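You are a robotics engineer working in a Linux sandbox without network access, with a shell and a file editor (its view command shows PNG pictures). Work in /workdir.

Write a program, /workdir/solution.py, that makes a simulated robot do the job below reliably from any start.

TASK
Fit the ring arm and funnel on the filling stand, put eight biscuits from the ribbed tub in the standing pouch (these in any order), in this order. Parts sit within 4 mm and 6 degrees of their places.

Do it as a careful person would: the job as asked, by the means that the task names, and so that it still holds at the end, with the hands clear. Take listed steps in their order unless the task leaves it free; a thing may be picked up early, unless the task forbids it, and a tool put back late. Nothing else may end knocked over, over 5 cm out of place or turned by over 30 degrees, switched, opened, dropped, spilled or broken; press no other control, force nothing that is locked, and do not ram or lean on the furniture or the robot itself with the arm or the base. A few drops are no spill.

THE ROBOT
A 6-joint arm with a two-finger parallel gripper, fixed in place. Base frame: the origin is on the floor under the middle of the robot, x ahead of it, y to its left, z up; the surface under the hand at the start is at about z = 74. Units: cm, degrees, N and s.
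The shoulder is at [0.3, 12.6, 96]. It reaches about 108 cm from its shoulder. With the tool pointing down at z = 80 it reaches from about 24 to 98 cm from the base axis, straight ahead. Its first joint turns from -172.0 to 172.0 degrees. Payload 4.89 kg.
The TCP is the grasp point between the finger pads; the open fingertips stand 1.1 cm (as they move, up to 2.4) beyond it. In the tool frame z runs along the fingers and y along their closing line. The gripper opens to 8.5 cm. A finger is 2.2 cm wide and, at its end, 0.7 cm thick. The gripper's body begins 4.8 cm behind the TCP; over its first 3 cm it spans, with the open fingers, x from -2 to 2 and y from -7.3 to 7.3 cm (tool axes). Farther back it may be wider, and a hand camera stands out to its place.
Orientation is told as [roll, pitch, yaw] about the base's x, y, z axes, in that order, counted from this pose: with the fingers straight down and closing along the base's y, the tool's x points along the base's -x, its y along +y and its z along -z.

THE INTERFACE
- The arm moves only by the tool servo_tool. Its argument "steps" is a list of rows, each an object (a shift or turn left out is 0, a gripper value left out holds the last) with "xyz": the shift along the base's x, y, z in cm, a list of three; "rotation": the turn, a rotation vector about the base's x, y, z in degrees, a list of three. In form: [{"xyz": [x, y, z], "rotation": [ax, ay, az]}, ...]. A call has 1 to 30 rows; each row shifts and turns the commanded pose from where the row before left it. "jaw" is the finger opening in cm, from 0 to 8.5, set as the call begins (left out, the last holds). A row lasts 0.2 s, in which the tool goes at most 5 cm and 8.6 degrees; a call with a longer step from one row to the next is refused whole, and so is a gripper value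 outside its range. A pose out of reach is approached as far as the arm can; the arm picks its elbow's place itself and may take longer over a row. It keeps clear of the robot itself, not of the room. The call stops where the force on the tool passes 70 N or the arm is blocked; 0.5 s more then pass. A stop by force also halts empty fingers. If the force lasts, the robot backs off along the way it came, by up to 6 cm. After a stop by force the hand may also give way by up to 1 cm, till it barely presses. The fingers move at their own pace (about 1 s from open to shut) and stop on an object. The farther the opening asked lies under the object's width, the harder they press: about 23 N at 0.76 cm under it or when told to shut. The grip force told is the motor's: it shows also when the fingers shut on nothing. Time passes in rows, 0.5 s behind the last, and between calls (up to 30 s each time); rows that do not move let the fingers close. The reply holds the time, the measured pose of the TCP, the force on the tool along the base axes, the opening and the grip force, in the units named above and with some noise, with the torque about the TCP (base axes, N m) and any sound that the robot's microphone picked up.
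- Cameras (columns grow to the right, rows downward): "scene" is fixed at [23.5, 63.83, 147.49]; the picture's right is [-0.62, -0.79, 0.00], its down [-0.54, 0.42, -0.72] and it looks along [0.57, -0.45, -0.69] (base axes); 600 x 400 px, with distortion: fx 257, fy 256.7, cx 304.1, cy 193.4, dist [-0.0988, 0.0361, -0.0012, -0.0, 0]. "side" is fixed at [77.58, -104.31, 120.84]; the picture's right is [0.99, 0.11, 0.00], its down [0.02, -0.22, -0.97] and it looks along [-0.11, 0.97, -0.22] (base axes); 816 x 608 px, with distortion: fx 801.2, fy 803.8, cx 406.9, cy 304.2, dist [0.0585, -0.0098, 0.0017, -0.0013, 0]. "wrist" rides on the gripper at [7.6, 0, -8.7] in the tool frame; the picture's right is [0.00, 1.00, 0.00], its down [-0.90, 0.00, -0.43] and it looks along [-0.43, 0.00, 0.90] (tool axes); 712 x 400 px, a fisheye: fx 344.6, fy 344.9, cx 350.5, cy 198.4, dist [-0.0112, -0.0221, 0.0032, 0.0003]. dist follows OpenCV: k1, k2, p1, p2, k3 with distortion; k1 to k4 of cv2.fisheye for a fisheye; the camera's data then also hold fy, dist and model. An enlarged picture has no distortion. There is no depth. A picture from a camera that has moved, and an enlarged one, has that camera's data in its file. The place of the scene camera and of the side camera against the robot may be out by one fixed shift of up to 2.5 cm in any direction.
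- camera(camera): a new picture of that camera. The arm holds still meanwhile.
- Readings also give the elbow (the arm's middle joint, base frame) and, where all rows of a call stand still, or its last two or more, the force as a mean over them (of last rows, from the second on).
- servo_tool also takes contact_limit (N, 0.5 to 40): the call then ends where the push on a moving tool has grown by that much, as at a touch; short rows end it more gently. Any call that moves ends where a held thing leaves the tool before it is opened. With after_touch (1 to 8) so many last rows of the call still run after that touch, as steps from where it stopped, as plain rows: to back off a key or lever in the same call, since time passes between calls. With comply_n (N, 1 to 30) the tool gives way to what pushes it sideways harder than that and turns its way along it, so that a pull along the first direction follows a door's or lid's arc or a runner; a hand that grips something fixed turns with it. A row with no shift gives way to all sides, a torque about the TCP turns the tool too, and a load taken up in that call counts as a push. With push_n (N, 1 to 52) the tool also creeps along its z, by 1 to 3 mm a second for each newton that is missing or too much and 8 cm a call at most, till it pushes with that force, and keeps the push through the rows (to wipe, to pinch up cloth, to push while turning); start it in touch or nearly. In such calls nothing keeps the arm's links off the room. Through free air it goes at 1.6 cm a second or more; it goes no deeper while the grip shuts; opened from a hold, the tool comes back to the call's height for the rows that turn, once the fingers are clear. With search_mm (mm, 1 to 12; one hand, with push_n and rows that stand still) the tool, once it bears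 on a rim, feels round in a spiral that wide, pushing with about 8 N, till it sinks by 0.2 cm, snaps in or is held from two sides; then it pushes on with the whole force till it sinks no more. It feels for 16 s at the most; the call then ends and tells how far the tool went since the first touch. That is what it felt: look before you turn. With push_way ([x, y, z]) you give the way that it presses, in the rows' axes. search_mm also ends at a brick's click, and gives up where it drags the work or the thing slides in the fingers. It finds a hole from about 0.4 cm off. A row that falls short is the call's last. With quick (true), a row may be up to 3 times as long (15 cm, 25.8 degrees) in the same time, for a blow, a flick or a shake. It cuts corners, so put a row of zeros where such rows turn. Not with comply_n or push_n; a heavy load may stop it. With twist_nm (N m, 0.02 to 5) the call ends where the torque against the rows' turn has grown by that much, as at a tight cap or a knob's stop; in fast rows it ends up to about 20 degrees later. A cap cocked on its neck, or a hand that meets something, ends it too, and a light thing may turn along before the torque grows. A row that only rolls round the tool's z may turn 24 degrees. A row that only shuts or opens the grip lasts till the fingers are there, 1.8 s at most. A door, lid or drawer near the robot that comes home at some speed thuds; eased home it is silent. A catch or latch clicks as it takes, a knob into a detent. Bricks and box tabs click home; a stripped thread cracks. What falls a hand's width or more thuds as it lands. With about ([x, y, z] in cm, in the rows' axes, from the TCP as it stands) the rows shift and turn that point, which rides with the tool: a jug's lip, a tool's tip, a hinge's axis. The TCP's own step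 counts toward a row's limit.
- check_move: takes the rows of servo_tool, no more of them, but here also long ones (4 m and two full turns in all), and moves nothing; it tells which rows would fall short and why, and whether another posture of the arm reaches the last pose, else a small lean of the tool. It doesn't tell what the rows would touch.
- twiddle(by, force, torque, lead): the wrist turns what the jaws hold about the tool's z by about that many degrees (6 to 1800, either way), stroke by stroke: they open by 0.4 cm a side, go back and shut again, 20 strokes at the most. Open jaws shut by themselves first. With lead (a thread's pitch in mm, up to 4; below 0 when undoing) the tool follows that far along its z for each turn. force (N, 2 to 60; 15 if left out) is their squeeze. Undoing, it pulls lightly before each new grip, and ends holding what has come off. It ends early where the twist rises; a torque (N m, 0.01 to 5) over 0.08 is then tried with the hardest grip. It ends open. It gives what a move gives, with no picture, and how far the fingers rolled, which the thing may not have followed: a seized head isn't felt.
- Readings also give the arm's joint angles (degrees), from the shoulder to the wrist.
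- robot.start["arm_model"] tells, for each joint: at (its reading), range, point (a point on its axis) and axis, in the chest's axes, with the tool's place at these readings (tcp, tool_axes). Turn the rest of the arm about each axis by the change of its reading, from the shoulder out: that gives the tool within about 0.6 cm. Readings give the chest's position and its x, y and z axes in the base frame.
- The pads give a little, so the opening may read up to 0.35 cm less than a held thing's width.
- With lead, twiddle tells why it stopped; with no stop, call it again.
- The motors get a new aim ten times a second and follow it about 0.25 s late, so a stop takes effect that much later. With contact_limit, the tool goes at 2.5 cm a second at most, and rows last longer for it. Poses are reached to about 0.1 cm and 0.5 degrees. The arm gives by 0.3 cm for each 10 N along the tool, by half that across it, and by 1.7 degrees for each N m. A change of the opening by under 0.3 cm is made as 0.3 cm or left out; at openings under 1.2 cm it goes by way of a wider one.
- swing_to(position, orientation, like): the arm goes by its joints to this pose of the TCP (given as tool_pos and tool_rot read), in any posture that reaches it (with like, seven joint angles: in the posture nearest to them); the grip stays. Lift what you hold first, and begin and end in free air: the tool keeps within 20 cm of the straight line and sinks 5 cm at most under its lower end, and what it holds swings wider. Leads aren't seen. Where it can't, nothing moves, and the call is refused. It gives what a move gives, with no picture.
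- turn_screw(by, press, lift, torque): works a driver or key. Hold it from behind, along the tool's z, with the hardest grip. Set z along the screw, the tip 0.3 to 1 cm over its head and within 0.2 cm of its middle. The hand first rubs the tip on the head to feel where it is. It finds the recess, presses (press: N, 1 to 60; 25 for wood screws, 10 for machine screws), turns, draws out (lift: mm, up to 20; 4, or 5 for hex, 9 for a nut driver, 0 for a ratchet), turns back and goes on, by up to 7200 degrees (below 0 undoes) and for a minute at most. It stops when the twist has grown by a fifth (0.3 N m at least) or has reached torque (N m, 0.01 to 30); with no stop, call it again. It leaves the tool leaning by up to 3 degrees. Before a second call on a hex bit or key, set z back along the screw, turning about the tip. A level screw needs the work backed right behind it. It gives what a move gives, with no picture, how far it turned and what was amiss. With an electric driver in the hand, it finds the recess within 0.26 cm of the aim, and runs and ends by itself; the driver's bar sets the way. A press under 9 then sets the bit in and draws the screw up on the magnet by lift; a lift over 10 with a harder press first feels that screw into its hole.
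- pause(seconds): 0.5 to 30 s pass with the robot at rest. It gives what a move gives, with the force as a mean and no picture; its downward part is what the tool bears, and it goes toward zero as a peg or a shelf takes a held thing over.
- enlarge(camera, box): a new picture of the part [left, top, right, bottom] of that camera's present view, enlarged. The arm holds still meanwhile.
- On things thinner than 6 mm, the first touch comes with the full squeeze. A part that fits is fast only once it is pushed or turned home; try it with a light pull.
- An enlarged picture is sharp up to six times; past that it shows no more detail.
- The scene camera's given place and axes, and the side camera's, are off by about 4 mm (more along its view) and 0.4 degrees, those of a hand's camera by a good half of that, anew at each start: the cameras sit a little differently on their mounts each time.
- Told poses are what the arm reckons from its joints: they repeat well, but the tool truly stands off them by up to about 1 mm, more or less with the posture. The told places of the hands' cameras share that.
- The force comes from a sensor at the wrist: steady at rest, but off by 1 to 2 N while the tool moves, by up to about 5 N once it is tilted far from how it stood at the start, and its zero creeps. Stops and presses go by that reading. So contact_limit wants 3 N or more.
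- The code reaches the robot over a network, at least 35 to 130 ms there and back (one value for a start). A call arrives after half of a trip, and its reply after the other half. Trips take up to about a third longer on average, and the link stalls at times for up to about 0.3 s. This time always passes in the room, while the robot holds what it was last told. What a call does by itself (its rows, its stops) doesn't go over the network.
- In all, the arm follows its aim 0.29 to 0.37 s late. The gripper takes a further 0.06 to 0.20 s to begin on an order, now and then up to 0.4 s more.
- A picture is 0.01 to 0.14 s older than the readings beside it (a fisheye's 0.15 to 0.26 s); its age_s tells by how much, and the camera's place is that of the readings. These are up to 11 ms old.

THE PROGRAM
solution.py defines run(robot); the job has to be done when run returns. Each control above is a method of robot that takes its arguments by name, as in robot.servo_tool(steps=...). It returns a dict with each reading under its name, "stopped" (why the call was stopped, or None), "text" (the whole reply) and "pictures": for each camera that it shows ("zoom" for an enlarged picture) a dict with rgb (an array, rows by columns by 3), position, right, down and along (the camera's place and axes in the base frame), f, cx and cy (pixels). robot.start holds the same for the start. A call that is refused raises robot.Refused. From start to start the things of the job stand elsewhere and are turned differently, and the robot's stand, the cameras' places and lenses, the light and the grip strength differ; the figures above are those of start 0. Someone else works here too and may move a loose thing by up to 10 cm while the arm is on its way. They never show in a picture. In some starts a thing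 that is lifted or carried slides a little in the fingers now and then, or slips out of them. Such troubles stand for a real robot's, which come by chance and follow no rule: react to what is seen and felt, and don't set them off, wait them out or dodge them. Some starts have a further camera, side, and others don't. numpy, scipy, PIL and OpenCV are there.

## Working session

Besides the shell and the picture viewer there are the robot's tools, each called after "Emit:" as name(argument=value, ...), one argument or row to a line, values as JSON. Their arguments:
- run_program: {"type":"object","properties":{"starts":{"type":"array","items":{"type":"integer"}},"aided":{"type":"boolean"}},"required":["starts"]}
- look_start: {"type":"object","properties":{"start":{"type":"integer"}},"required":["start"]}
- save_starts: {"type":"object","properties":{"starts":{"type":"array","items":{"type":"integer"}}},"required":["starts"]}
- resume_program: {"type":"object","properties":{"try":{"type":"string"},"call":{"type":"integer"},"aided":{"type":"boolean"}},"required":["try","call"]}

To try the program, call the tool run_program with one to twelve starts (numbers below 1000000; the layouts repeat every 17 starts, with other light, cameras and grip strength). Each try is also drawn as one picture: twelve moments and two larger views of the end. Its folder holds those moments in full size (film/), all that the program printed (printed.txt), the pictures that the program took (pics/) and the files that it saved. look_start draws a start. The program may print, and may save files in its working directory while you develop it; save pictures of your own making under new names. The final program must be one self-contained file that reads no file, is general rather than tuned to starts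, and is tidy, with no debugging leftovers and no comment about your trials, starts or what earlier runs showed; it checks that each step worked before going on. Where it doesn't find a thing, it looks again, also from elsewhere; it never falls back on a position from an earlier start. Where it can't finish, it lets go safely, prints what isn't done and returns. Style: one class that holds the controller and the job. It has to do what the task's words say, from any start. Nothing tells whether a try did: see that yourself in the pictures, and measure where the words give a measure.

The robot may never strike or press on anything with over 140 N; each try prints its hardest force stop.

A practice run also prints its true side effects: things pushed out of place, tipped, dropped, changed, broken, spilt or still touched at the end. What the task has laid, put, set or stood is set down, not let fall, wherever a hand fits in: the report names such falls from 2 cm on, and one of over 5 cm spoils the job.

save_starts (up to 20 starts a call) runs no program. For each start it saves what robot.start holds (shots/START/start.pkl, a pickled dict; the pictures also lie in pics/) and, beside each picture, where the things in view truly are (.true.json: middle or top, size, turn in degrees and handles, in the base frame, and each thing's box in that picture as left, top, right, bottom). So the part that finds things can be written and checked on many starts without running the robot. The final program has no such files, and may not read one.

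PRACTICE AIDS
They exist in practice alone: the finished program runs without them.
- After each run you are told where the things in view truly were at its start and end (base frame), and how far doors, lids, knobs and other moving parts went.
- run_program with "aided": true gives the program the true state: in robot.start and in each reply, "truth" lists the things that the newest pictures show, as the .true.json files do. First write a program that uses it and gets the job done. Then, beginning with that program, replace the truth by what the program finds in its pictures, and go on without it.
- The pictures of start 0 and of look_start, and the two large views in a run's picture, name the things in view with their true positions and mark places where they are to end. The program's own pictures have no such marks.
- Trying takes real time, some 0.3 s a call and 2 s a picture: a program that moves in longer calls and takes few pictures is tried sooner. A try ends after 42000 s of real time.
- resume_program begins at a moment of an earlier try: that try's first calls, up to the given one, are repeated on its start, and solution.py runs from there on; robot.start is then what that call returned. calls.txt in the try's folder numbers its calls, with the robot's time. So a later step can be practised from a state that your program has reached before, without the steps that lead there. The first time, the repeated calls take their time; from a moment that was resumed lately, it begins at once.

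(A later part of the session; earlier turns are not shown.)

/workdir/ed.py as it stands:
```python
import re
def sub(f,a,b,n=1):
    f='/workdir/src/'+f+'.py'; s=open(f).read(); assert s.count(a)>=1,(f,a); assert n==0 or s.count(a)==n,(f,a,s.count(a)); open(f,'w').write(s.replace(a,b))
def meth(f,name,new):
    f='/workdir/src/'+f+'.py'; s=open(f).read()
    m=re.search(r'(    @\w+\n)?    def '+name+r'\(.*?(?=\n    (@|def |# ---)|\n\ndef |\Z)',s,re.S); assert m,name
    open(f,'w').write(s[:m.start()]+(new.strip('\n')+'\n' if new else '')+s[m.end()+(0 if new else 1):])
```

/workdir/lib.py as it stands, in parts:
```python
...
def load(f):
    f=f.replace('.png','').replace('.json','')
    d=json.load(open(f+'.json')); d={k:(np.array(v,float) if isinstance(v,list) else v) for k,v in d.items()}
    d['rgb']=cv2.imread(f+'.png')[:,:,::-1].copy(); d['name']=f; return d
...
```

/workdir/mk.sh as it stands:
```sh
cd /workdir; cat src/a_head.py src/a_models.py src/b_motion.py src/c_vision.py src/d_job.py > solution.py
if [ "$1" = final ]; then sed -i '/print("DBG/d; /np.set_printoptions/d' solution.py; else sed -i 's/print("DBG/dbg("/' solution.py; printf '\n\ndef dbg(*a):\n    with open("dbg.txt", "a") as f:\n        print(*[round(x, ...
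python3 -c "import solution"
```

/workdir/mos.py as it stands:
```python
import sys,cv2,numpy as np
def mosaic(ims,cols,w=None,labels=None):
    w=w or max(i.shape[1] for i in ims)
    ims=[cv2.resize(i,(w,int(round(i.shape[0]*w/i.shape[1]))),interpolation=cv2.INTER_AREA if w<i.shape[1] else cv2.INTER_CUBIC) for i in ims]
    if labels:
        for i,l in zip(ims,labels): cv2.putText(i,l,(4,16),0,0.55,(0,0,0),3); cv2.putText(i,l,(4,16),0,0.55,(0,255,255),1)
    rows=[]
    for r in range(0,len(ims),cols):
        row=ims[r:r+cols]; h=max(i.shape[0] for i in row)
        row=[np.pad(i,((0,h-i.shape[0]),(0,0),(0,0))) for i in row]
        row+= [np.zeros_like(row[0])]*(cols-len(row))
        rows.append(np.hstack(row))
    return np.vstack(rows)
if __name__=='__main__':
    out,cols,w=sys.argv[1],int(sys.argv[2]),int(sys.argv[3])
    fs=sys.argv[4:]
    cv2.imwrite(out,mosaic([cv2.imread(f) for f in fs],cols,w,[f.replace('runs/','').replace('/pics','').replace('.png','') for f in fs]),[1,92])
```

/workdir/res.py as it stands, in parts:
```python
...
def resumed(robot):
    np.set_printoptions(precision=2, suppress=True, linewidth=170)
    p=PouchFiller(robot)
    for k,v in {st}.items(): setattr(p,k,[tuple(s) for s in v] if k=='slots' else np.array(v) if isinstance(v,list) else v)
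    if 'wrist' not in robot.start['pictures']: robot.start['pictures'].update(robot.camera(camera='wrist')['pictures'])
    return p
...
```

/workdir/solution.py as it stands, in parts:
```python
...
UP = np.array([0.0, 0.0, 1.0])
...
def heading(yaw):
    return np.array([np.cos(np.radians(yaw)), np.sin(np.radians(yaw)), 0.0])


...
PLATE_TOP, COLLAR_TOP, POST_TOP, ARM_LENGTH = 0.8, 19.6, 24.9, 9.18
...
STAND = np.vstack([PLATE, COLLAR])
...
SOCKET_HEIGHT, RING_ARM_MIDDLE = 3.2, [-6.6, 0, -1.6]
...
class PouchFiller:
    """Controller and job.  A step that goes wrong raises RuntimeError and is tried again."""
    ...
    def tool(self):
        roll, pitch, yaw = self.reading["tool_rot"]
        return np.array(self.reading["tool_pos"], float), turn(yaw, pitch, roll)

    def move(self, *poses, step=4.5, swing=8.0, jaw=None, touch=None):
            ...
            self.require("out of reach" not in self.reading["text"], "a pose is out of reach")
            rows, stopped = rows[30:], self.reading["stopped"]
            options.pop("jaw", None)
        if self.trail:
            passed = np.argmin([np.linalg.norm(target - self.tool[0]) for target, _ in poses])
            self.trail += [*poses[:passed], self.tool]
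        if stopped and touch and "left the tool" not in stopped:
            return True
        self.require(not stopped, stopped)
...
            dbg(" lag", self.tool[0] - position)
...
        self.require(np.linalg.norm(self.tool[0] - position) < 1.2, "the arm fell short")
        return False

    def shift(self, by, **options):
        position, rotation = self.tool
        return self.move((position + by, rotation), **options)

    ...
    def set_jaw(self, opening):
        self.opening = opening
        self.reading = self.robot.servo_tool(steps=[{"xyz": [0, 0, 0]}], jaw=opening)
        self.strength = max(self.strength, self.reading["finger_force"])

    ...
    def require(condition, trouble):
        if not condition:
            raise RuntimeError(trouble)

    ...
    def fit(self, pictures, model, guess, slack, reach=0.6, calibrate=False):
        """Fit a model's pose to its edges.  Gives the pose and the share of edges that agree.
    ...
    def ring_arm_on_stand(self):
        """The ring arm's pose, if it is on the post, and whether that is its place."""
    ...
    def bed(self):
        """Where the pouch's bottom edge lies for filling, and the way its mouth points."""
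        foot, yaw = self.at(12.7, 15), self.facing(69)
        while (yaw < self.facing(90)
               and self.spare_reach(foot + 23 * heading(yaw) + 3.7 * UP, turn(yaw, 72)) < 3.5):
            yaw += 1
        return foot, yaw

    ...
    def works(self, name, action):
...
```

Emit:
resume_program(
  try="086_start93",
  call=44,
)

```text
start 93: the program ran to its end; ended at 80 s after 2 calls; force stops 0; side effects: fill pouch was pushed out of place; picture: runs/087_start93/film.png
truly, at the start (base frame, cm): ring arm middle [59.8, 24.0, 76.1], turned -63.0 degrees; wide funnel middle [72.5, 39.5, 78.3], turned 153.0 degrees; biscuit middle [82.6, -1.5, 76.4], turned -54.0 degrees; standing pouch middle [78.5, 16.3, 82.0]; biscuit middle [79.2, -3.6, 76.3], turned -55.0 degrees; biscuit middle [89.2, 3.0, 76.4], turned -54.0 degrees; biscuit middle [82.5, -8.5, 76.3], turned -66.0 degrees; biscuit middle [92.4, -1.8, 76.3], turned -66.0 degrees; biscuit middle [86.2, -6.8, 76.3], turned -55.0 degrees; biscuit middle [89.6, -4.6, 76.3], turned -55.0 degrees; biscuit middle [85.4, 1.5, 76.3], turned -65.0 degrees
truly, at the end (base frame, cm): ring arm middle [80.3, 18.1, 95.2], turned -45.0 degrees; wide funnel middle [72.5, 39.5, 78.3], turned 153.0 degrees; biscuit middle [82.6, -1.5, 76.4], turned -54.0 degrees; standing pouch middle [68.1, 8.1, 81.2]; biscuit middle [79.2, -3.6, 76.3], turned -55.0 degrees; biscuit middle [89.2, 3.0, 76.4], turned -54.0 degrees; biscuit middle [82.5, -8.5, 76.3], turned -66.0 degrees; biscuit middle [92.4, -1.8, 76.3], turned -66.0 degrees; biscuit middle [86.2, -6.8, 76.3], turned -55.0 degrees; biscuit middle [89.6, -4.6, 76.3], turned -55.0 degrees; biscuit middle [85.4, 1.5, 76.3], turned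 -65.0 degrees; leaflet middle [107.8, 28.2, 87.3], turned -46.0 degrees; ribbed tub middle [86.2, -2.7, 75.1], turned -56.0 degrees; ring rest middle [57.5, 26.7, 75.0], turned -47.0 degrees
[84.92 22.76 97.47] 6.594027868873425 4.134801050488036
Trouble (x): the arm fell short
clock: 80.4
tool_pos: [82.07, 19.95, 102.8]
tool_rot: [0.3, 0.2, 45.1]
contact_force: [0.3, 0.3, 1.1]
wrist_torque: [-0.03, 0.04, -0.01]
grip_width: 8.51
finger_force: 0.1
joint angles: [4.8, 42.0, 0.0, 48.8, 90.5, 89.9, -40.2]
elbow: [34.3, 3.11, 127.6]
joints allow a turn about the tool's z of: [210.0, -130.0]
chest position: [0.02, -0.01, 95.99]
chest axes: [[1.0, 0.0, 0.0], [0.0, 1.0, 0.0], [0.0, 0.0, 1.0]]
```

```bash
cd /workdir && python3 - <<'EOF'
from ed import *
sub('b_motion','''        self.require(not stopped, stopped)
''','''        self.require(not stopped, stopped)
        if np.linalg.norm(self.tool[0] - position) > 0.5:
            print("DBG lag", self.tool[0] - position)
            self.reading = self.robot.pause(seconds=0.5)    # near full stretch the arm lags
''')
EOF
sh mk.sh; python3 res.py 086_start93 "fit the ring arm"; cat >> solution.py <<'EOF'
def run(robot):
    p=resumed(robot); p.opening=4.5
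    mv=p.move
    def move(*a,**k):
        try: return mv(*a,**k)
        finally: print(a[-1][0],p.tool[0])
    p.move=move
    p.works('x',lambda: print(p.ring_arm_on_stand()))
EOF
```

```text
 step fit the ring arm 48.2 call 26
```

Emit:
resume_program(
  try="086_start93",
  call=44,
)

```text
start 93: the program ran to its end; ended at 82 s after 3 calls; force stops 0; side effects: fill pouch was pushed out of place; picture: runs/088_start93/film.png
truly, at the start (base frame, cm): ring arm middle [59.8, 24.0, 76.1], turned -63.0 degrees; wide funnel middle [72.5, 39.5, 78.3], turned 153.0 degrees; biscuit middle [82.6, -1.5, 76.4], turned -54.0 degrees; standing pouch middle [78.5, 16.3, 82.0]; biscuit middle [79.2, -3.6, 76.3], turned -55.0 degrees; biscuit middle [89.2, 3.0, 76.4], turned -54.0 degrees; biscuit middle [82.5, -8.5, 76.3], turned -66.0 degrees; biscuit middle [92.4, -1.8, 76.3], turned -66.0 degrees; biscuit middle [86.2, -6.8, 76.3], turned -55.0 degrees; biscuit middle [89.6, -4.6, 76.3], turned -55.0 degrees; biscuit middle [85.4, 1.5, 76.3], turned -65.0 degrees
truly, at the end (base frame, cm): ring arm middle [80.3, 18.1, 95.2], turned -45.0 degrees; wide funnel middle [72.5, 39.5, 78.3], turned 153.0 degrees; biscuit middle [82.6, -1.5, 76.4], turned -54.0 degrees; standing pouch middle [68.1, 8.1, 81.2]; biscuit middle [79.2, -3.6, 76.3], turned -55.0 degrees; biscuit middle [89.2, 3.0, 76.4], turned -54.0 degrees; biscuit middle [82.5, -8.5, 76.3], turned -66.0 degrees; biscuit middle [92.4, -1.8, 76.3], turned -66.0 degrees; biscuit middle [86.2, -6.8, 76.3], turned -55.0 degrees; biscuit middle [89.6, -4.6, 76.3], turned -55.0 degrees; biscuit middle [85.4, 1.5, 76.3], turned -65.0 degrees; leaflet middle [107.8, 28.2,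 87.3], turned -46.0 degrees; ribbed tub middle [86.2, -2.7, 75.1], turned -56.0 degrees; ring rest middle [57.5, 26.7, 75.0], turned -47.0 degrees
[ 82.11  19.93 104.  ] [ 82.08  19.98 102.77]
Trouble (x): the arm fell short
```

```bash
cd /workdir && python3 - <<'EOF'
from ed import *
sub('b_motion','''        if np.linalg.norm(self.tool[0] - position) > 0.5:
            print("DBG lag", self.tool[0] - position)
            self.reading = self.robot.pause(seconds=0.5)    # near full stretch the arm lags
''','')
EOF
sh mk.sh; python3 res.py 086_start93 "fit the ring arm"; cat >> solution.py <<'EOF'
def run(robot):
    p=resumed(robot); p.opening=0
    def show(w): r=p.reading; print(w,r['tool_pos'],r['contact_force'],r['grip_width'],r['finger_force'],r['stopped'])
    show('start')
    hover = POST_TOP + SOCKET_HEIGHT + 1.2
    seat = p.tool[0][2] - hover + COLLAR_TOP + SOCKET_HEIGHT; print(seat)
    p.shift((seat - 0.6 - p.tool[0][2]) * UP, step=0.4, touch=8); show('a')
    p.shift((seat - 0.9 - p.tool[0][2]) * UP, step=0.3, touch=20); show('b')
    p.set_jaw(4.5); show('open')
    p.reading=robot.pause(seconds=1); show('pause')
    p.shift(3*UP); show('up3')
EOF
grep -h -A2 "^ held" runs/0{61,71,86}_*/dbg.txt | grep down | awk '{printf "%s ",$2}'
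```

```text
 step fit the ring arm 48.2 call 26
-0.07 -0.08 -0.12 -0.13 0.01 -0.03 -0.18 -0.21 0.04 0.04 0.04 0.02 -0.07 -0.08 -0.08 -0.08 0.54 0.16 0.04 -0.0 0.06 0.01 -0.06 -0.09 -0.03 -0.04 -0.06 -0.11 0.01 -0.02 0.06 0.06 0.06 0.01 0.03 0.01 3.96 -0.04 0.07 0.05 -0.0 -0.01 -0.11 -0.11 -0.02 -0.02 -0.1 -0.12 -0.03 -0.05 -0.01 -0.03 -0.02 -0.02 0.05 0.03 -0.03 -0.04 -0.12 -0.14 -0.15 -0.16 -0.01 -0.03 -0.02 -0.03 -0.1 -0.11 -0.07 -0.09 -0.12 -0.12 
```

Emit:
resume_program(
  try="086_start93",
  call=42,
)

```text
start 93: the program ran to its end; ended at 84 s after 6 calls; force stops 0; side effects: fill pouch was pushed out of place; picture: runs/089_start93/film.png
truly, at the start (base frame, cm): ring arm middle [59.8, 24.0, 76.1], turned -63.0 degrees; wide funnel middle [72.5, 39.5, 78.3], turned 153.0 degrees; biscuit middle [82.6, -1.5, 76.4], turned -54.0 degrees; standing pouch middle [78.5, 16.3, 82.0]; biscuit middle [79.2, -3.6, 76.3], turned -55.0 degrees; biscuit middle [89.2, 3.0, 76.4], turned -54.0 degrees; biscuit middle [82.5, -8.5, 76.3], turned -66.0 degrees; biscuit middle [92.4, -1.8, 76.3], turned -66.0 degrees; biscuit middle [86.2, -6.8, 76.3], turned -55.0 degrees; biscuit middle [89.6, -4.6, 76.3], turned -55.0 degrees; biscuit middle [85.4, 1.5, 76.3], turned -65.0 degrees
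truly, at the end (base frame, cm): ring arm middle [80.3, 18.1, 95.2], turned -45.0 degrees; wide funnel middle [72.5, 39.5, 78.3], turned 153.0 degrees; biscuit middle [82.6, -1.5, 76.4], turned -54.0 degrees; standing pouch middle [68.1, 8.1, 81.2]; biscuit middle [79.2, -3.6, 76.3], turned -55.0 degrees; biscuit middle [89.2, 3.0, 76.4], turned -54.0 degrees; biscuit middle [82.5, -8.5, 76.3], turned -66.0 degrees; biscuit middle [92.4, -1.8, 76.3], turned -66.0 degrees; biscuit middle [86.2, -6.8, 76.3], turned -55.0 degrees; biscuit middle [89.6, -4.6, 76.3], turned -55.0 degrees; biscuit middle [85.4, 1.5, 76.3], turned -65.0 degrees; leaflet middle [107.8, 28.2, 87.3], turned -46.0 degrees; ribbed tub middle [86.2, -2.7, 75.1], turned -56.0 degrees; ring rest middle [57.5, 26.7, 75.0], turned -47.0 degrees
start [84.87, 22.7, 104.04] [-0.1, 0.2, 1.0] 2.49 29.6 None
97.54
a [84.97, 22.77, 97.49] [0.2, 0.2, 1.7] 2.49 29.8 stopped in row 18: the force on the tool changed by as much as was asked; the commanded pose now lies on the row's line, as far along as the tool got
b [84.96, 22.77, 97.48] [-1.0, 0.1, 14.8] 2.49 30.4 None
open [84.97, 22.76, 97.48] [0.0, -0.1, 1.1] 4.55 0.1 None
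pause [84.97, 22.76, 97.49] [0.2, -0.2, 1.2] 4.55 0.1 None
up3 [84.95, 22.75, 99.62] [-0.1, -0.2, 0.5] 4.55 0.1 None
```

```bash
cd /workdir && sh mk.sh final && cp solution.py final_090.py && wc -l solution.py && grep -n "DBG\|dbg\|open(\|truth\|set_printoptions" solution.py; awk 'length>100' solution.py; grep -n "#" solution.py | cut -c1-140; python3 - <<'EOF'
import ast,re
s=open('/workdir/solution.py').read(); t=ast.parse(s)
names=[n.name for n in ast.walk(t) if isinstance(n,ast.FunctionDef)]+[x.id for n in t.body if isinstance(n,ast.Assign) for tt in n.targets for x in ast.walk(tt) if isinstance(x,ast.Name)]
print('unused',[n for n in names if len(re.findall(r'\b'+n+r'\b',s))<2])
for f in ast.walk(t):
    if isinstance(f,ast.FunctionDef):
        st={n.id for n in ast.walk(f) if isinstance(n,ast.Name) and isinstance(n.ctx,ast.Store)}; ld={n.id for n in ast.walk(f) if isinstance(n,ast.Name) and isinstance(n.ctx,ast.Load)}
        if st-ld-{'_'}: print(f.name,st-ld)
EOF
```

```text
1075 solution.py
894:    def in_the_open(self, points, ruled_out):
918:                                    allowed=lambda points: self.in_the_open(points, []))
928:                              allowed=lambda points: self.in_the_open(points, ruled_out))
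16:CAMERA = np.array([-7.6, 0.0, 8.7])         # from the TCP, with the tool down at yaw 0
17:LIGHT, DARK, GREY, TINT, RED = range(5)     # channels of a prepared picture
108:# The stand's origin is under its post; x runs from the pouch's place to the post.
114:# The ring arm's origin is the top of its red socket; x runs from the ring to the socket.
121:FUNNEL_HEIGHT, FUNNEL_SEAT = 8.6, 25.5      # of its rim: on the table, and in the ring
124:# Toppled, the funnel is a grey blot from afar, and its mouth a dark crescent from above.
141:CLEAR = TABLE + 30                          # the hand passes over everything at this height
144:PINCHES = (26, 0), (31, 0.28), (999, 0.47)  # jaws up to this strength (N) close so far on a biscuit
155:        self.strength = 0.0             # the hardest squeeze that the jaws have shown
156:        self.bias = np.zeros(6)         # error of the hand camera's mount: shift and turn
157:        self.trail = []                 # tool poses since the thing in the hand was taken
158:        self.surveys = {}               # pictures from the lookouts
160:        self.slots = list(SLOTS)        # of the tub, in the order in which they are tried
161:        self.fitted = set()             # parts that have been let go on the stand
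162:        self.unseen = False             # a biscuit was let go in the pouch but has not shown there
163:        self.failures = 0               # of the step in hand
168:    # ------------------------------------------------------------------ motion
289:    # ------------------------------------------------------------------ vision
458:    # ------------------------------------------------------------------ the stand
518:    # ------------------------------------------------------------------ the ring arm
583:    # ------------------------------------------------------------------ the funnel
658:    # ------------------------------------------------------------------ the pouch
825:        height = 10                     # of the pinch: well over the biscuits
845:    # ------------------------------------------------------------------ the biscuits
873:            self.set_jaw(0)             # a part stroke repeats only after a full one
1006:            if unseen:                  # it is deep in the pouch, or gather_strays will find it
1028:    # ------------------------------------------------------------------ the job
unused ['__init__']
```

Emit:
run_program(
  starts=[104,105,106,107,108,109,110,111,112,113,114,115],
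)

```text
start 104: the program ran to its end; ended at 739 s after 371 calls; force stops 0; side effects: none; picture: runs/090_start104/film.png
truly, at the start (base frame, cm): ring arm middle [40.7, 34.3, 75.9], turned -129.0 degrees; wide funnel middle [63.1, 43.6, 78.3], turned 98.0 degrees; biscuit middle [79.4, 0.1, 76.3], turned -41.0 degrees; standing pouch middle [64.3, 16.3, 82.0]; biscuit middle [73.2, -10.2, 76.3], turned -41.0 degrees; biscuit middle [70.4, -3.8, 76.4], turned -29.0 degrees; biscuit middle [74.5, 3.1, 76.4], turned -29.0 degrees; biscuit middle [75.9, -7.1, 76.3], turned -30.0 degrees; biscuit middle [71.7, 0.1, 76.3], turned -40.0 degrees; biscuit middle [68.2, -7.1, 76.3], turned -30.0 degrees; biscuit middle [78.0, -3.6, 76.3], turned -30.0 degrees
truly, at the end (base frame, cm): ring arm middle [66.1, 18.1, 95.2], turned -45.0 degrees; wide funnel middle [64.2, 16.3, 95.2], turned 100.0 degrees; biscuit middle [62.1, 18.0, 76.1], turned -41.0 degrees; standing pouch middle [64.0, 16.4, 82.1]; biscuit middle [65.6, 16.1, 75.2], turned -9.0 degrees; biscuit middle [62.1, 17.6, 75.2], turned -78.0 degrees; biscuit middle [66.7, 14.7, 76.6], turned 49.0 degrees; biscuit middle [63.4, 16.5, 76.5], turned -4.0 degrees; biscuit middle [66.3, 15.3, 75.9], turned -7.0 degrees; biscuit middle [64.9, 18.5, 77.0], turned -49.0 degrees; biscuit middle [63.2, 15.4, 76.6], turned 37.0 degrees
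truly, parts that move: light switch rocker turns from -7 (shut) to 7 (open) degrees: 7 at the start, 7 to 7 on the way, 7 at the end
Done.

start 105: the program ran to its end; ended at 700 s after 360 calls; force stops 0; side effects: none; picture: runs/090_start105/film.png
truly, at the start (base frame, cm): ring arm middle [46.0, 17.3, 75.8], turned 14.0 degrees; wide funnel middle [70.1, 35.6, 78.3], turned -157.0 degrees; biscuit middle [80.2, -12.0, 76.4], turned -21.0 degrees; standing pouch middle [71.4, 9.2, 82.0]; biscuit middle [80.9, -8.0, 76.3], turned -32.0 degrees; biscuit middle [87.8, -10.8, 76.3], turned -21.0 degrees; biscuit middle [84.0, -17.9, 76.3], turned -32.0 degrees; biscuit middle [88.6, -6.9, 76.3], turned -32.0 degrees; biscuit middle [86.2, -14.5, 76.3], turned -21.0 degrees; biscuit middle [83.3, -4.6, 76.4], turned -21.0 degrees; biscuit middle [78.6, -15.6, 76.3], turned -21.0 degrees; ring rest middle [51.9, 16.6, 75.0], turned -40.0 degrees
truly, at the end (base frame, cm): ring arm middle [73.2, 11.0, 95.2], turned -45.0 degrees; wide funnel middle [71.4, 9.3, 95.2], turned -157.0 degrees; biscuit middle [73.0, 11.2, 77.1], turned -39.0 degrees; standing pouch middle [70.9, 9.6, 82.1]; biscuit middle [73.4, 7.9, 75.9], turned 10.0 degrees; biscuit middle [72.2, 8.2, 75.6], turned 67.0 degrees; biscuit middle [68.7, 11.5, 75.2], turned -2.0 degrees; biscuit middle [70.6, 9.8, 75.9], turned -70.0 degrees; biscuit middle [68.9, 10.2, 76.1], turned -82.0 degrees; biscuit middle [71.8, 10.8, 76.8], turned -28.0 degrees; biscuit middle [68.4, 12.3, 77.4], turned -24.0 degrees
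truly, parts that move: light switch rocker turns from -7 (shut) to 7 (open) degrees: 7 at the start, 7 to 7 on the way, 7 at the end
Done.

start 106: the program ran to its end; ended at 782 s after 408 calls; force stops 0; side effects: none; picture: runs/090_start106/film.png
truly, at the start (base frame, cm): ring arm middle [47.7, 16.5, 76.0], turned 146.0 degrees; wide funnel middle [68.0, 34.4, 78.3], turned 128.0 degrees; biscuit middle [88.0, -8.9, 76.3], turned -31.0 degrees; standing pouch middle [67.9, 5.7, 82.0]; biscuit middle [90.2, -5.5, 76.3], turned -31.0 degrees; biscuit middle [82.5, -5.5, 76.4], turned -31.0 degrees; biscuit middle [83.9, -1.6, 76.3], turned -42.0 degrees; biscuit middle [85.2, -11.9, 76.3], turned -42.0 degrees; biscuit middle [80.2, -8.7, 76.3], turned -31.0 degrees; biscuit middle [86.8, 1.3, 76.4], turned -31.0 degrees; biscuit middle [91.7, -1.8, 76.3], turned -42.0 degrees; light switch rocker middle [69.6, 62.5, 124.3], turned to 7.0 degrees (shut -7.0, open 7.0)
truly, at the end (base frame, cm): ring arm middle [69.7, 7.5, 95.3], turned -45.0 degrees; wide funnel middle [67.8, 5.8, 95.2], turned 130.0 degrees; biscuit middle [68.8, 7.9, 77.0], turned -27.0 degrees; standing pouch middle [67.8, 6.0, 82.0]; biscuit middle [69.7, 5.2, 75.1], turned 45.0 degrees; biscuit middle [66.3, 7.3, 75.2], turned -19.0 degrees; biscuit middle [70.2, 5.0, 75.9], turned -15.0 degrees; biscuit middle [70.2, 4.7, 76.5], turned -10.0 degrees; biscuit middle [65.9, 7.0, 75.9], turned -28.0 degrees; biscuit middle [66.7, 5.7, 76.5], turned -5.0 degrees; biscuit middle [70.2, 4.6, 77.2], turned -21.0 degrees
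truly, parts that move: light switch rocker turns from -7 (shut) to 7 (open) degrees: 7 at the start, 7 to 7 on the way, 7 at the end
Done.

start 107: the program ran to its end; ended at 767 s after 382 calls; force stops 0; side effects: none; picture: runs/090_start107/film.png
truly, at the start (base frame, cm): ring arm middle [41.6, 30.8, 75.8], turned 37.0 degrees; wide funnel middle [65.7, 44.7, 78.3], turned -168.0 degrees; biscuit middle [68.8, -5.8, 76.4], turned -48.0 degrees; standing pouch middle [64.3, 16.3, 82.0]; biscuit middle [72.9, -10.8, 76.3], turned -49.0 degrees; biscuit middle [76.0, -8.2, 76.3], turned -49.0 degrees; biscuit middle [74.9, -0.7, 76.4], turned -48.0 degrees; biscuit middle [69.4, -12.8, 76.3], turned -60.0 degrees; biscuit middle [78.6, -5.1, 76.3], turned -60.0 degrees; biscuit middle [71.2, -2.6, 76.3], turned -59.0 degrees; biscuit middle [65.6, -8.2, 76.3], turned -49.0 degrees
truly, at the end (base frame, cm): ring arm middle [66.2, 18.1, 95.2], turned -45.0 degrees; wide funnel middle [64.5, 16.2, 95.2], turned -169.0 degrees; biscuit middle [64.4, 19.2, 77.1], turned -20.0 degrees; standing pouch middle [64.3, 16.8, 82.1]; biscuit middle [63.9, 17.0, 75.8], turned -71.0 degrees; biscuit middle [67.8, 16.0, 76.7], turned 133.0 degrees; biscuit middle [63.9, 17.2, 76.4], turned -101.0 degrees; biscuit middle [61.9, 18.6, 76.1], turned -91.0 degrees; biscuit middle [67.2, 15.5, 76.9], turned -113.0 degrees; biscuit middle [63.6, 16.2, 75.2], turned 12.0 degrees; biscuit middle [65.8, 14.2, 76.6], turned 4.0 degrees
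truly, parts that move: light switch rocker turns from -7 (shut) to 7 (open) degrees: 7 at the start, 7 to 7 on the way, 7 at the end
Done.

start 108: the program ran to its end; ended at 753 s after 376 calls; force stops 0; side effects: none; picture: runs/090_start108/film.png
truly, at the start (base frame, cm): ring arm middle [46.1, 22.5, 76.0], turned 153.0 degrees; wide funnel middle [55.1, 40.2, 78.3], turned -45.0 degrees; biscuit middle [65.3, -11.8, 76.3], turned -43.0 degrees; standing pouch middle [60.8, 12.7, 82.0]; biscuit middle [69.6, -16.0, 76.3], turned -54.0 degrees; biscuit middle [77.9, -7.4, 76.3], turned -54.0 degrees; biscuit middle [68.2, -9.1, 76.4], turned -43.0 degrees; biscuit middle [70.4, -5.6, 76.3], turned -54.0 degrees; biscuit middle [73.8, -3.3, 76.4], turned -43.0 degrees; biscuit middle [75.7, -10.7, 76.3], turned -43.0 degrees; biscuit middle [72.9, -13.6, 76.3], turned -43.0 degrees
truly, at the end (base frame, cm): ring arm middle [62.6, 14.6, 95.2], turned -45.0 degrees; wide funnel middle [60.7, 12.8, 95.2], turned -44.0 degrees; biscuit middle [61.4, 15.6, 77.3], turned -34.0 degrees; standing pouch middle [60.7, 13.2, 82.1]; biscuit middle [61.0, 14.0, 75.2], turned -74.0 degrees; biscuit middle [58.5, 14.8, 75.7], turned -89.0 degrees; biscuit middle [62.2, 11.8, 76.1], turned -32.0 degrees; biscuit middle [62.4, 11.7, 75.4], turned -71.0 degrees; biscuit middle [62.9, 13.9, 76.9], turned -23.0 degrees; biscuit middle [58.5, 14.8, 76.5], turned 15.0 degrees; biscuit middle [62.1, 11.6, 76.8], turned -64.0 degrees
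truly, parts that move: light switch rocker turns from -7 (shut) to 7 (open) degrees: 7 at the start, 7 to 7 on the way, 7 at the end
Done.

start 109: the program ran to its end; ended at 750 s after 385 calls; force stops 0; side effects: none; picture: runs/090_start109/film.png
truly, at the start (base frame, cm): ring arm middle [37.6, 16.6, 76.5], turned -11.0 degrees; wide funnel middle [58.9, 35.8, 78.3], turned -59.0 degrees; biscuit middle [71.6, -2.8, 76.4], turned -49.0 degrees; standing pouch middle [60.8, 12.7, 82.0]; biscuit middle [78.8, -5.3, 76.3], turned -50.0 degrees; biscuit middle [74.1, 0.4, 76.3], turned -60.0 degrees; biscuit middle [72.1, -9.8, 76.3], turned -61.0 degrees; biscuit middle [75.7, -7.8, 76.3], turned -50.0 degrees; biscuit middle [77.8, 2.2, 76.4], turned -49.0 degrees; biscuit middle [68.4, -5.2, 76.3], turned -50.0 degrees; biscuit middle [81.4, -2.3, 76.3], turned -61.0 degrees
truly, at the end (base frame, cm): ring arm middle [62.6, 14.6, 95.2], turned -45.0 degrees; wide funnel middle [60.7, 12.8, 95.2], turned -57.0 degrees; biscuit middle [61.7, 15.4, 77.0], turned -22.0 degrees; standing pouch middle [61.1, 13.4, 82.1]; biscuit middle [63.3, 12.2, 75.2], turned 29.0 degrees; biscuit middle [59.5, 13.8, 75.7], turned -41.0 degrees; biscuit middle [63.1, 12.5, 75.9], turned -21.0 degrees; biscuit middle [60.1, 13.3, 76.2], turned -34.0 degrees; biscuit middle [63.4, 11.7, 76.6], turned 24.0 degrees; biscuit middle [58.7, 15.1, 75.3], turned 3.0 degrees; biscuit middle [60.9, 12.5, 76.7], turned -26.0 degrees
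truly, parts that move: light switch rocker turns from -7 (shut) to 7 (open) degrees: 7 at the start, 7 to 7 on the way, 7 at the end
Done.

start 110: the program ran to its end; ended at 742 s after 395 calls; force stops 0; side effects: none; picture: runs/090_start110/film.png
truly, at the start (base frame, cm): ring arm middle [59.8, 24.0, 76.1], turned -63.0 degrees; wide funnel middle [72.5, 39.5, 78.3], turned 153.0 degrees; biscuit middle [82.6, -1.5, 76.4], turned -54.0 degrees; standing pouch middle [78.5, 16.3, 82.0]; biscuit middle [79.2, -3.6, 76.3], turned -55.0 degrees; biscuit middle [89.2, 3.0, 76.4], turned -54.0 degrees; biscuit middle [82.5, -8.5, 76.3], turned -66.0 degrees; biscuit middle [92.4, -1.8, 76.3], turned -66.0 degrees; biscuit middle [86.2, -6.8, 76.3], turned -55.0 degrees; biscuit middle [89.6, -4.6, 76.3], turned -55.0 degrees; biscuit middle [85.4, 1.5, 76.3], turned -65.0 degrees; ring rest middle [57.5, 26.7, 75.0], turned -47.0 degrees
truly, at the end (base frame, cm): ring arm middle [80.3, 18.1, 95.2], turned -45.0 degrees; wide funnel middle [78.6, 16.3, 95.2], turned 152.0 degrees; biscuit middle [78.2, 17.6, 76.8], turned -14.0 degrees; standing pouch middle [78.5, 16.4, 82.1]; biscuit middle [79.4, 17.0, 76.1], turned -54.0 degrees; biscuit middle [76.5, 17.8, 76.0], turned -14.0 degrees; biscuit middle [76.3, 17.8, 75.2], turned -5.0 degrees; biscuit middle [81.6, 15.0, 76.8], turned 17.0 degrees; biscuit middle [78.8, 15.4, 75.7], turned 73.0 degrees; biscuit middle [80.9, 15.0, 75.2], turned 82.0 degrees; biscuit middle [78.9, 17.0, 77.5], turned 149.0 degrees
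truly, parts that move: light switch rocker turns from -7 (shut) to 7 (open) degrees: 7 at the start, 7 to 7 on the way, 7 at the end
Trouble (put the pouch back): a pose is out of reach
Trouble (put the pouch back): a pose is out of reach
Done.

start 111: the program ran to its end; ended at 700 s after 375 calls; force stops 0; side effects: none; picture: runs/090_start111/film.png
truly, at the start (base frame, cm): ring arm middle [48.1, 22.4, 75.9], turned 77.0 degrees; wide funnel middle [67.7, 45.8, 78.3], turned -106.0 degrees; biscuit middle [88.4, -1.7, 76.3], turned -46.0 degrees; standing pouch middle [67.9, 19.8, 82.0]; biscuit middle [81.0, 0.5, 76.3], turned -46.0 degrees; biscuit middle [89.8, 8.5, 76.4], turned -45.0 degrees; biscuit middle [86.3, 6.4, 76.3], turned -56.0 degrees; biscuit middle [91.4, 1.1, 76.3], turned -46.0 degrees; biscuit middle [85.0, -3.9, 76.3], turned -57.0 degrees; biscuit middle [84.0, 3.0, 76.4], turned -45.0 degrees; biscuit middle [93.8, 4.3, 76.3], turned -57.0 degrees; ring rest middle [48.0, 26.9, 75.0], turned -51.0 degrees
truly, at the end (base frame, cm): ring arm middle [69.7, 21.7, 95.2], turned -45.0 degrees; wide funnel middle [67.8, 19.9, 95.2], turned -106.0 degrees; biscuit middle [68.5, 22.3, 77.1], turned -28.0 degrees; standing pouch middle [67.5, 20.4, 82.1]; biscuit middle [68.3, 20.2, 76.0], turned 68.0 degrees; biscuit middle [65.6, 21.3, 75.2], turned -31.0 degrees; biscuit middle [70.0, 18.7, 75.2], turned 61.0 degrees; biscuit middle [68.9, 20.6, 76.9], turned -47.0 degrees; biscuit middle [66.5, 21.5, 76.2], turned -56.0 degrees; biscuit middle [65.1, 22.2, 76.6], turned -7.0 degrees; biscuit middle [69.4, 18.6, 76.1], turned -32.0 degrees
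truly, parts that move: light switch rocker turns from -7 (shut) to 7 (open) degrees: 7 at the start, 7 to 7 on the way, 7 at the end
Done.

start 112: the program ran to its end; ended at 733 s after 374 calls; force stops 0; side effects: none; picture: runs/090_start112/film.png
truly, at the start (base frame, cm): ring arm middle [47.4, 27.9, 76.4], turned -53.0 degrees; wide funnel middle [69.7, 42.9, 78.3], turned 146.0 degrees; biscuit middle [80.8, -9.8, 76.3], turned -55.0 degrees; standing pouch middle [71.4, 16.3, 82.0]; biscuit middle [87.0, -4.6, 76.3], turned -44.0 degrees; biscuit middle [85.2, 2.8, 76.4], turned -43.0 degrees; biscuit middle [79.5, -2.9, 76.4], turned -43.0 degrees; biscuit middle [89.2, -1.3, 76.3], turned -55.0 degrees; biscuit middle [81.7, 0.6, 76.3], turned -54.0 degrees; biscuit middle [76.6, -5.6, 76.3], turned -44.0 degrees; biscuit middle [84.1, -7.4, 76.3], turned -44.0 degrees
truly, at the end (base frame, cm): ring arm middle [73.2, 18.1, 95.2], turned -45.0 degrees; wide funnel middle [71.4, 16.3, 95.2], turned 146.0 degrees; biscuit middle [71.5, 18.2, 76.9], turned -42.0 degrees; standing pouch middle [70.9, 16.4, 82.0]; biscuit middle [71.5, 16.1, 75.2], turned 78.0 degrees; biscuit middle [68.5, 18.1, 75.7], turned -104.0 degrees; biscuit middle [71.4, 15.3, 76.9], turned 15.0 degrees; biscuit middle [73.3, 14.1, 76.6], turned 21.0 degrees; biscuit middle [70.0, 18.3, 76.4], turned -34.0 degrees; biscuit middle [71.3, 15.0, 75.8], turned 36.0 degrees; biscuit middle [73.1, 17.8, 77.1], turned -39.0 degrees
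Done.

start 113: the program ran to its end; ended at 740 s after 379 calls; force stops 0; side effects: none; picture: runs/090_start113/film.png
truly, at the start (base frame, cm): ring arm middle [50.3, 33.8, 76.4], turned -13.0 degrees; wide funnel middle [65.3, 50.9, 78.3], turned -144.0 degrees; biscuit middle [83.8, 9.1, 76.3], turned -69.0 degrees; standing pouch middle [71.4, 23.3, 82.0]; biscuit middle [87.7, 10.4, 76.4], turned -59.0 degrees; biscuit middle [84.0, 0.8, 76.3], turned -59.0 degrees; biscuit middle [90.6, 5.3, 76.3], turned -70.0 degrees; biscuit middle [77.3, 4.6, 76.3], turned -59.0 degrees; biscuit middle [80.2, -0.6, 76.3], turned -70.0 degrees; biscuit middle [87.5, 2.8, 76.3], turned -59.0 degrees; biscuit middle [80.8, 6.4, 76.4], turned -59.0 degrees; ribbed tub middle [84.3, 4.9, 75.1], turned -60.0 degrees
truly, at the end (base frame, cm): ring arm middle [73.3, 25.1, 95.2], turned -45.0 degrees; wide funnel middle [71.5, 23.3, 95.2], turned -146.0 degrees; biscuit middle [72.8, 25.3, 77.0], turned -28.0 degrees; standing pouch middle [71.3, 23.8, 82.1]; biscuit middle [73.4, 21.1, 76.6], turned -34.0 degrees; biscuit middle [73.0, 22.0, 76.7], turned -19.0 degrees; biscuit middle [69.4, 25.5, 75.2], turned -7.0 degrees; biscuit middle [71.4, 21.4, 76.9], turned -61.0 degrees; biscuit middle [73.0, 23.0, 76.5], turned -26.0 degrees; biscuit middle [72.0, 24.7, 76.8], turned -61.0 degrees; biscuit middle [74.1, 23.2, 76.8], turned -52.0 degrees
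Done.

start 114: the program ran to its end; ended at 881 s after 459 calls; force stops 0; side effects: fill pouch was pushed out of place; picture: runs/090_start114/film.png
truly, at the start (base frame, cm): ring arm middle [48.3, 25.9, 76.5], turned 94.0 degrees; wide funnel middle [66.9, 46.8, 78.3], turned 155.0 degrees; biscuit middle [84.8, 0.6, 76.4], turned -59.0 degrees; standing pouch middle [71.4, 16.3, 82.0]; biscuit middle [81.3, -1.2, 76.3], turned -59.0 degrees; biscuit middle [84.1, -6.4, 76.3], turned -70.0 degrees; biscuit middle [94.6, -0.5, 76.3], turned -70.0 degrees; biscuit middle [91.8, 4.5, 76.4], turned -59.0 degrees; biscuit middle [91.5, -3.1, 76.3], turned -59.0 degrees; biscuit middle [88.0, -5.1, 76.3], turned -59.0 degrees; biscuit middle [87.8, 3.3, 76.3], turned -70.0 degrees; ring rest middle [50.5, 24.8, 75.0], turned -47.0 degrees
truly, at the end (base frame, cm): ring arm middle [73.3, 18.1, 95.2], turned -45.0 degrees; wide funnel middle [71.6, 16.2, 95.2], turned 153.0 degrees; biscuit middle [67.1, 35.9, 76.1], turned 29.0 degrees; standing pouch middle [67.3, 34.7, 81.4]; biscuit middle [69.7, 34.6, 74.5], turned 130.0 degrees; biscuit middle [65.1, 33.2, 75.1], turned 16.0 degrees; biscuit middle [64.6, 32.9, 74.5], turned 8.0 degrees; biscuit middle [68.9, 34.2, 75.0], turned 7.0 degrees; biscuit middle [69.2, 34.2, 75.8], turned 31.0 degrees; biscuit middle [65.2, 32.9, 75.9], turned -3.0 degrees; biscuit middle [67.5, 33.3, 76.1], turned -48.0 degrees
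truly, parts that move: light switch rocker turns from -7 (shut) to 7 (open) degrees: 7 at the start, 7 to 7 on the way, 7 at the end
Trouble (put the pouch back): stopped in row 21: the held thing left the tool; the commanded pose is now the measured one
Trouble (put the pouch back): stopped in row 5: the held thing left the tool; the commanded pose is now the measured one
Trouble (put the pouch back): the fingers closed to 0.00 cm
Trouble (put the pouch back): stopped in row 13: the held thing left the tool; the commanded pose is now the measured one
Trouble (put the pouch back): stopped in row 19: the held thing left the tool; the commanded pose is now the measured one
Not done: put the pouch back; see that the funnel still sits

start 115: the program ran to its end; ended at 752 s after 385 calls; force stops 0; side effects: none; picture: runs/090_start115/film.png
truly, at the start (base frame, cm): ring arm middle [49.5, 20.6, 76.4], turned -27.0 degrees; wide funnel middle [71.5, 45.6, 78.3], turned 56.0 degrees; biscuit middle [80.5, -6.8, 76.3], turned -64.0 degrees; standing pouch middle [71.4, 16.3, 82.0]; biscuit middle [83.1, 3.3, 76.3], turned -64.0 degrees; biscuit middle [86.9, 4.9, 76.4], turned -53.0 degrees; biscuit middle [90.3, 0.2, 76.3], turned -64.0 degrees; biscuit middle [87.5, -2.7, 76.3], turned -53.0 degrees; biscuit middle [84.2, -5.0, 76.3], turned -53.0 degrees; biscuit middle [80.4, 0.3, 76.4], turned -53.0 degrees; biscuit middle [77.1, -1.9, 76.3], turned -53.0 degrees; ring rest middle [51.9, 21.9, 75.0], turned -38.0 degrees
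truly, at the end (base frame, cm): ring arm middle [73.2, 18.1, 95.2], turned -45.0 degrees; wide funnel middle [71.5, 16.2, 95.1], turned 56.0 degrees; biscuit middle [72.3, 18.4, 76.9], turned -27.0 degrees; standing pouch middle [71.3, 16.6, 82.1]; biscuit middle [71.9, 15.1, 75.3], turned 2.0 degrees; biscuit middle [69.8, 17.3, 75.8], turned 2.0 degrees; biscuit middle [69.4, 18.3, 75.3], turned -30.0 degrees; biscuit middle [72.8, 15.6, 75.9], turned -47.0 degrees; biscuit middle [70.0, 17.1, 76.5], turned 4.0 degrees; biscuit middle [72.7, 15.5, 76.7], turned -12.0 degrees; biscuit middle [74.7, 15.0, 76.8], turned -10.0 degrees
truly, parts that move: light switch rocker turns from -7 (shut) to 7 (open) degrees: 7 at the start, 7 to 7 on the way, 7 at the end
Done.
```

```bash
cd /workdir && cat > st.py <<'EOF'
"""st.py RUN: appends resumed() with stand and bias refitted from that run's pictures"""
import sys,glob,lib
from solution import *
p=PouchFiller.__new__(PouchFiller); p.bias=np.zeros(6)
Z=sorted(glob.glob('runs/%s/pics/*zoom.png'%sys.argv[1]))[:4]
x,y=float(sys.argv[2]),float(sys.argv[3])
s,a=max((p.fit([lib.load(f) for f in Z[k:k+2]],STAND,np.r_[np.array([x,y,74])+9.18*heading(45),0,0,45],[2,2,0,0,0,10],0.8,True) for k in (0,1)),key=lambda r:r[1])
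print(s,a)
open('solution.py','a').write(f"""

def resumed(robot):
    np.set_printoptions(precision=2, suppress=True, linewidth=170)
    p=PouchFiller(robot)
    if 'wrist' not in robot.start['pictures']: robot.start['pictures'].update(robot.camera(camera='wrist')['pictures'])
    p.stand=np.array({s[:6].tolist()}); p.bias=np.array({s[6:].tolist()})
    foot,yaw=p.bed(); p.pouch=np.r_[foot+2.1*heading(yaw),0,0,yaw]
    return p
def zoom(p,P,rad,cam='scene'):
    k=p.robot.start['pictures'].get(cam) or p.robot.start['pictures'].setdefault(cam,p.robot.camera(camera=cam)['pictures'][cam])
    q=np.array([k['right'],k['down'],k['along']])@(P-np.array(k['position'])); u=q[:2]/q[2]*k['f']+[k['cx'],k['cy']]; h=rad/q[2]*k['f']
    return p.robot.enlarge(camera=cam,box=[int(v) for v in (*(u-h),*(u+h))])
""")
EOF
sed -n '355,420p' runs/090_start114/calls.txt | awk '{printf "%s %s %s; ",$1,$2,substr($4,1,3)}'; ls runs/090_start114/pics/*.png | tail -16; ls runs/090_start114/pics/000*; python3 mos.py m.jpg 4 300 $(ls runs/090_start114/pics/*zoom.png | tail -12)
```

```text
355 686.7 pau; 356 686.8 cam; 357 690.5 ser; 358 691.6 pau; 359 691.6 enl; 360 697.2 ser; 361 698.3 pau; 362 698.3 enl; 363 700.9 ser; 364 702.0 pau; 365 702.0 enl; 366 707.6 ser; 367 709.3 ser; 368 711.5 ser; 369 716.4 ser; 370 717.9 ser; 371 722.2 ser; 372 724.0 ser; 373 729.7 ser; 374 730.8 pau; 375 730.8 enl; 376 732.0 ser; 377 733.1 pau; 378 733.1 enl; 379 735.4 ser; 380 736.4 pau; 381 736.5 enl; 382 738.6 ser; 383 739.7 pau; 384 739.8 enl; 385 745.4 ser; 386 747.1 ser; 387 749.6 ser; 388 751.7 ser; 389 753.4 ser; 390 754.7 ser; 391 759.0 ser; 392 761.0 ser; 393 765.9 ser; 394 766.9 pau; 395 767.0 enl; 396 768.2 ser; 397 769.3 pau; 398 769.3 enl; 399 771.5 ser; 400 772.6 pau; 401 772.6 enl; 402 775.4 ser; 403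 776.5 pau; 404 776.5 enl; 405 779.3 ser; 406 780.4 pau; 407 780.4 enl; 408 783.2 ser; 409 784.3 pau; 410 784.3 enl; 411 787.1 ser; 412 788.2 pau; 413 788.2 enl; 414 794.4 ser; 415 796.2 ser; 416 798.3 ser; 417 799.6 ser; 418 803.9 ser; 419 805.9 ser; 420 810.4 ser; runs/090_start114/pics/434_zoom.png
runs/090_start114/pics/445_zoom.png
runs/090_start114/pics/449_zoom.png
runs/090_start114/pics/452_zoom.png
runs/090_start114/pics/455_zoom.png
runs/090_start114/pics/458_zoom.png
runs/090_start114/pics/461_zoom.png
runs/090_start114/pics/464_zoom.png
runs/090_start114/pics/474_zoom.png
runs/090_start114/pics/477_zoom.png
runs/090_start114/pics/480_zoom.png
runs/090_start114/pics/483_zoom.png
runs/090_start114/pics/494_zoom.png
runs/090_start114/pics/497_zoom.png
runs/090_start114/pics/501_zoom.png
runs/090_start114/pics/504_zoom.png
runs/090_start114/pics/000_scene.json
runs/090_start114/pics/000_scene.png
runs/090_start114/pics/000_side.json
runs/090_start114/pics/000_side.png
runs/090_start114/pics/000_wrist.json
runs/090_start114/pics/000_wrist.png
```

View /workdir/m.jpg

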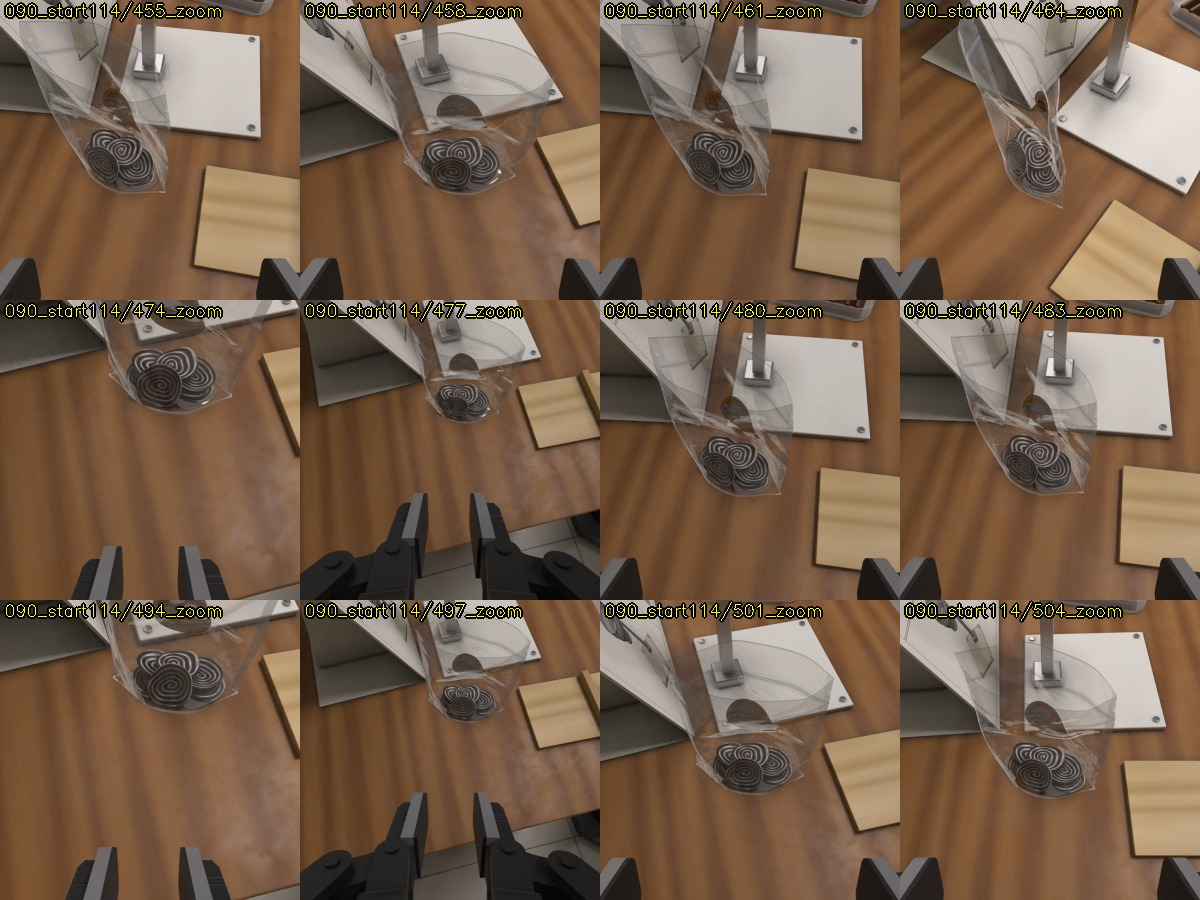

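```bash
cd /workdir && cat > h_ret.py <<'EOF'
def run(robot):
    p=resumed(robot); mv=p.move; gr=p.grasp
    def tr(): return [(t['centre'],t.get('size'),t.get('yaw'),t.get('tilt')) for t in robot.camera(camera='scene')['truth'] if 'pouch' in t['name']]
    def shot(): zoom(p,p.tool[0]-3*UP,11,'scene'); robot.camera(camera='wrist')
    def grasp(a,b):
        print('pouch',p.pouch,tr()); shot(); gr(a,b); print('grasp',p.reading['grip_width'],p.reading['finger_force']); shot()
    p.grasp=grasp
    sv=robot.servo_tool
    class R:
        def __getattr__(s,k): return getattr(robot,k)
        def servo_tool(s,steps,**k):
            if not p.trail or len(steps)<8: return sv(steps=steps,**k)
            for i in range(0,len(steps),6):
                r=p.reading=sv(steps=steps[i:i+6],**k); print(i,r['tool_pos'],r['contact_force'],r['grip_width'],r['finger_force'],r['stopped']); shot()
                if r['stopped']: break
            return r
    p.robot=R()
    p.works('x',p.return_pouch); print(tr())
EOF
sh mk.sh; python3 st.py 090_start114 71.4 16.3; cat h_ret.py >> solution.py
```

```text
[77.934 22.768 74.     0.     0.    45.137  0.063  0.155  0.85   0.163 -0.084 -0.036] 1.0
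```

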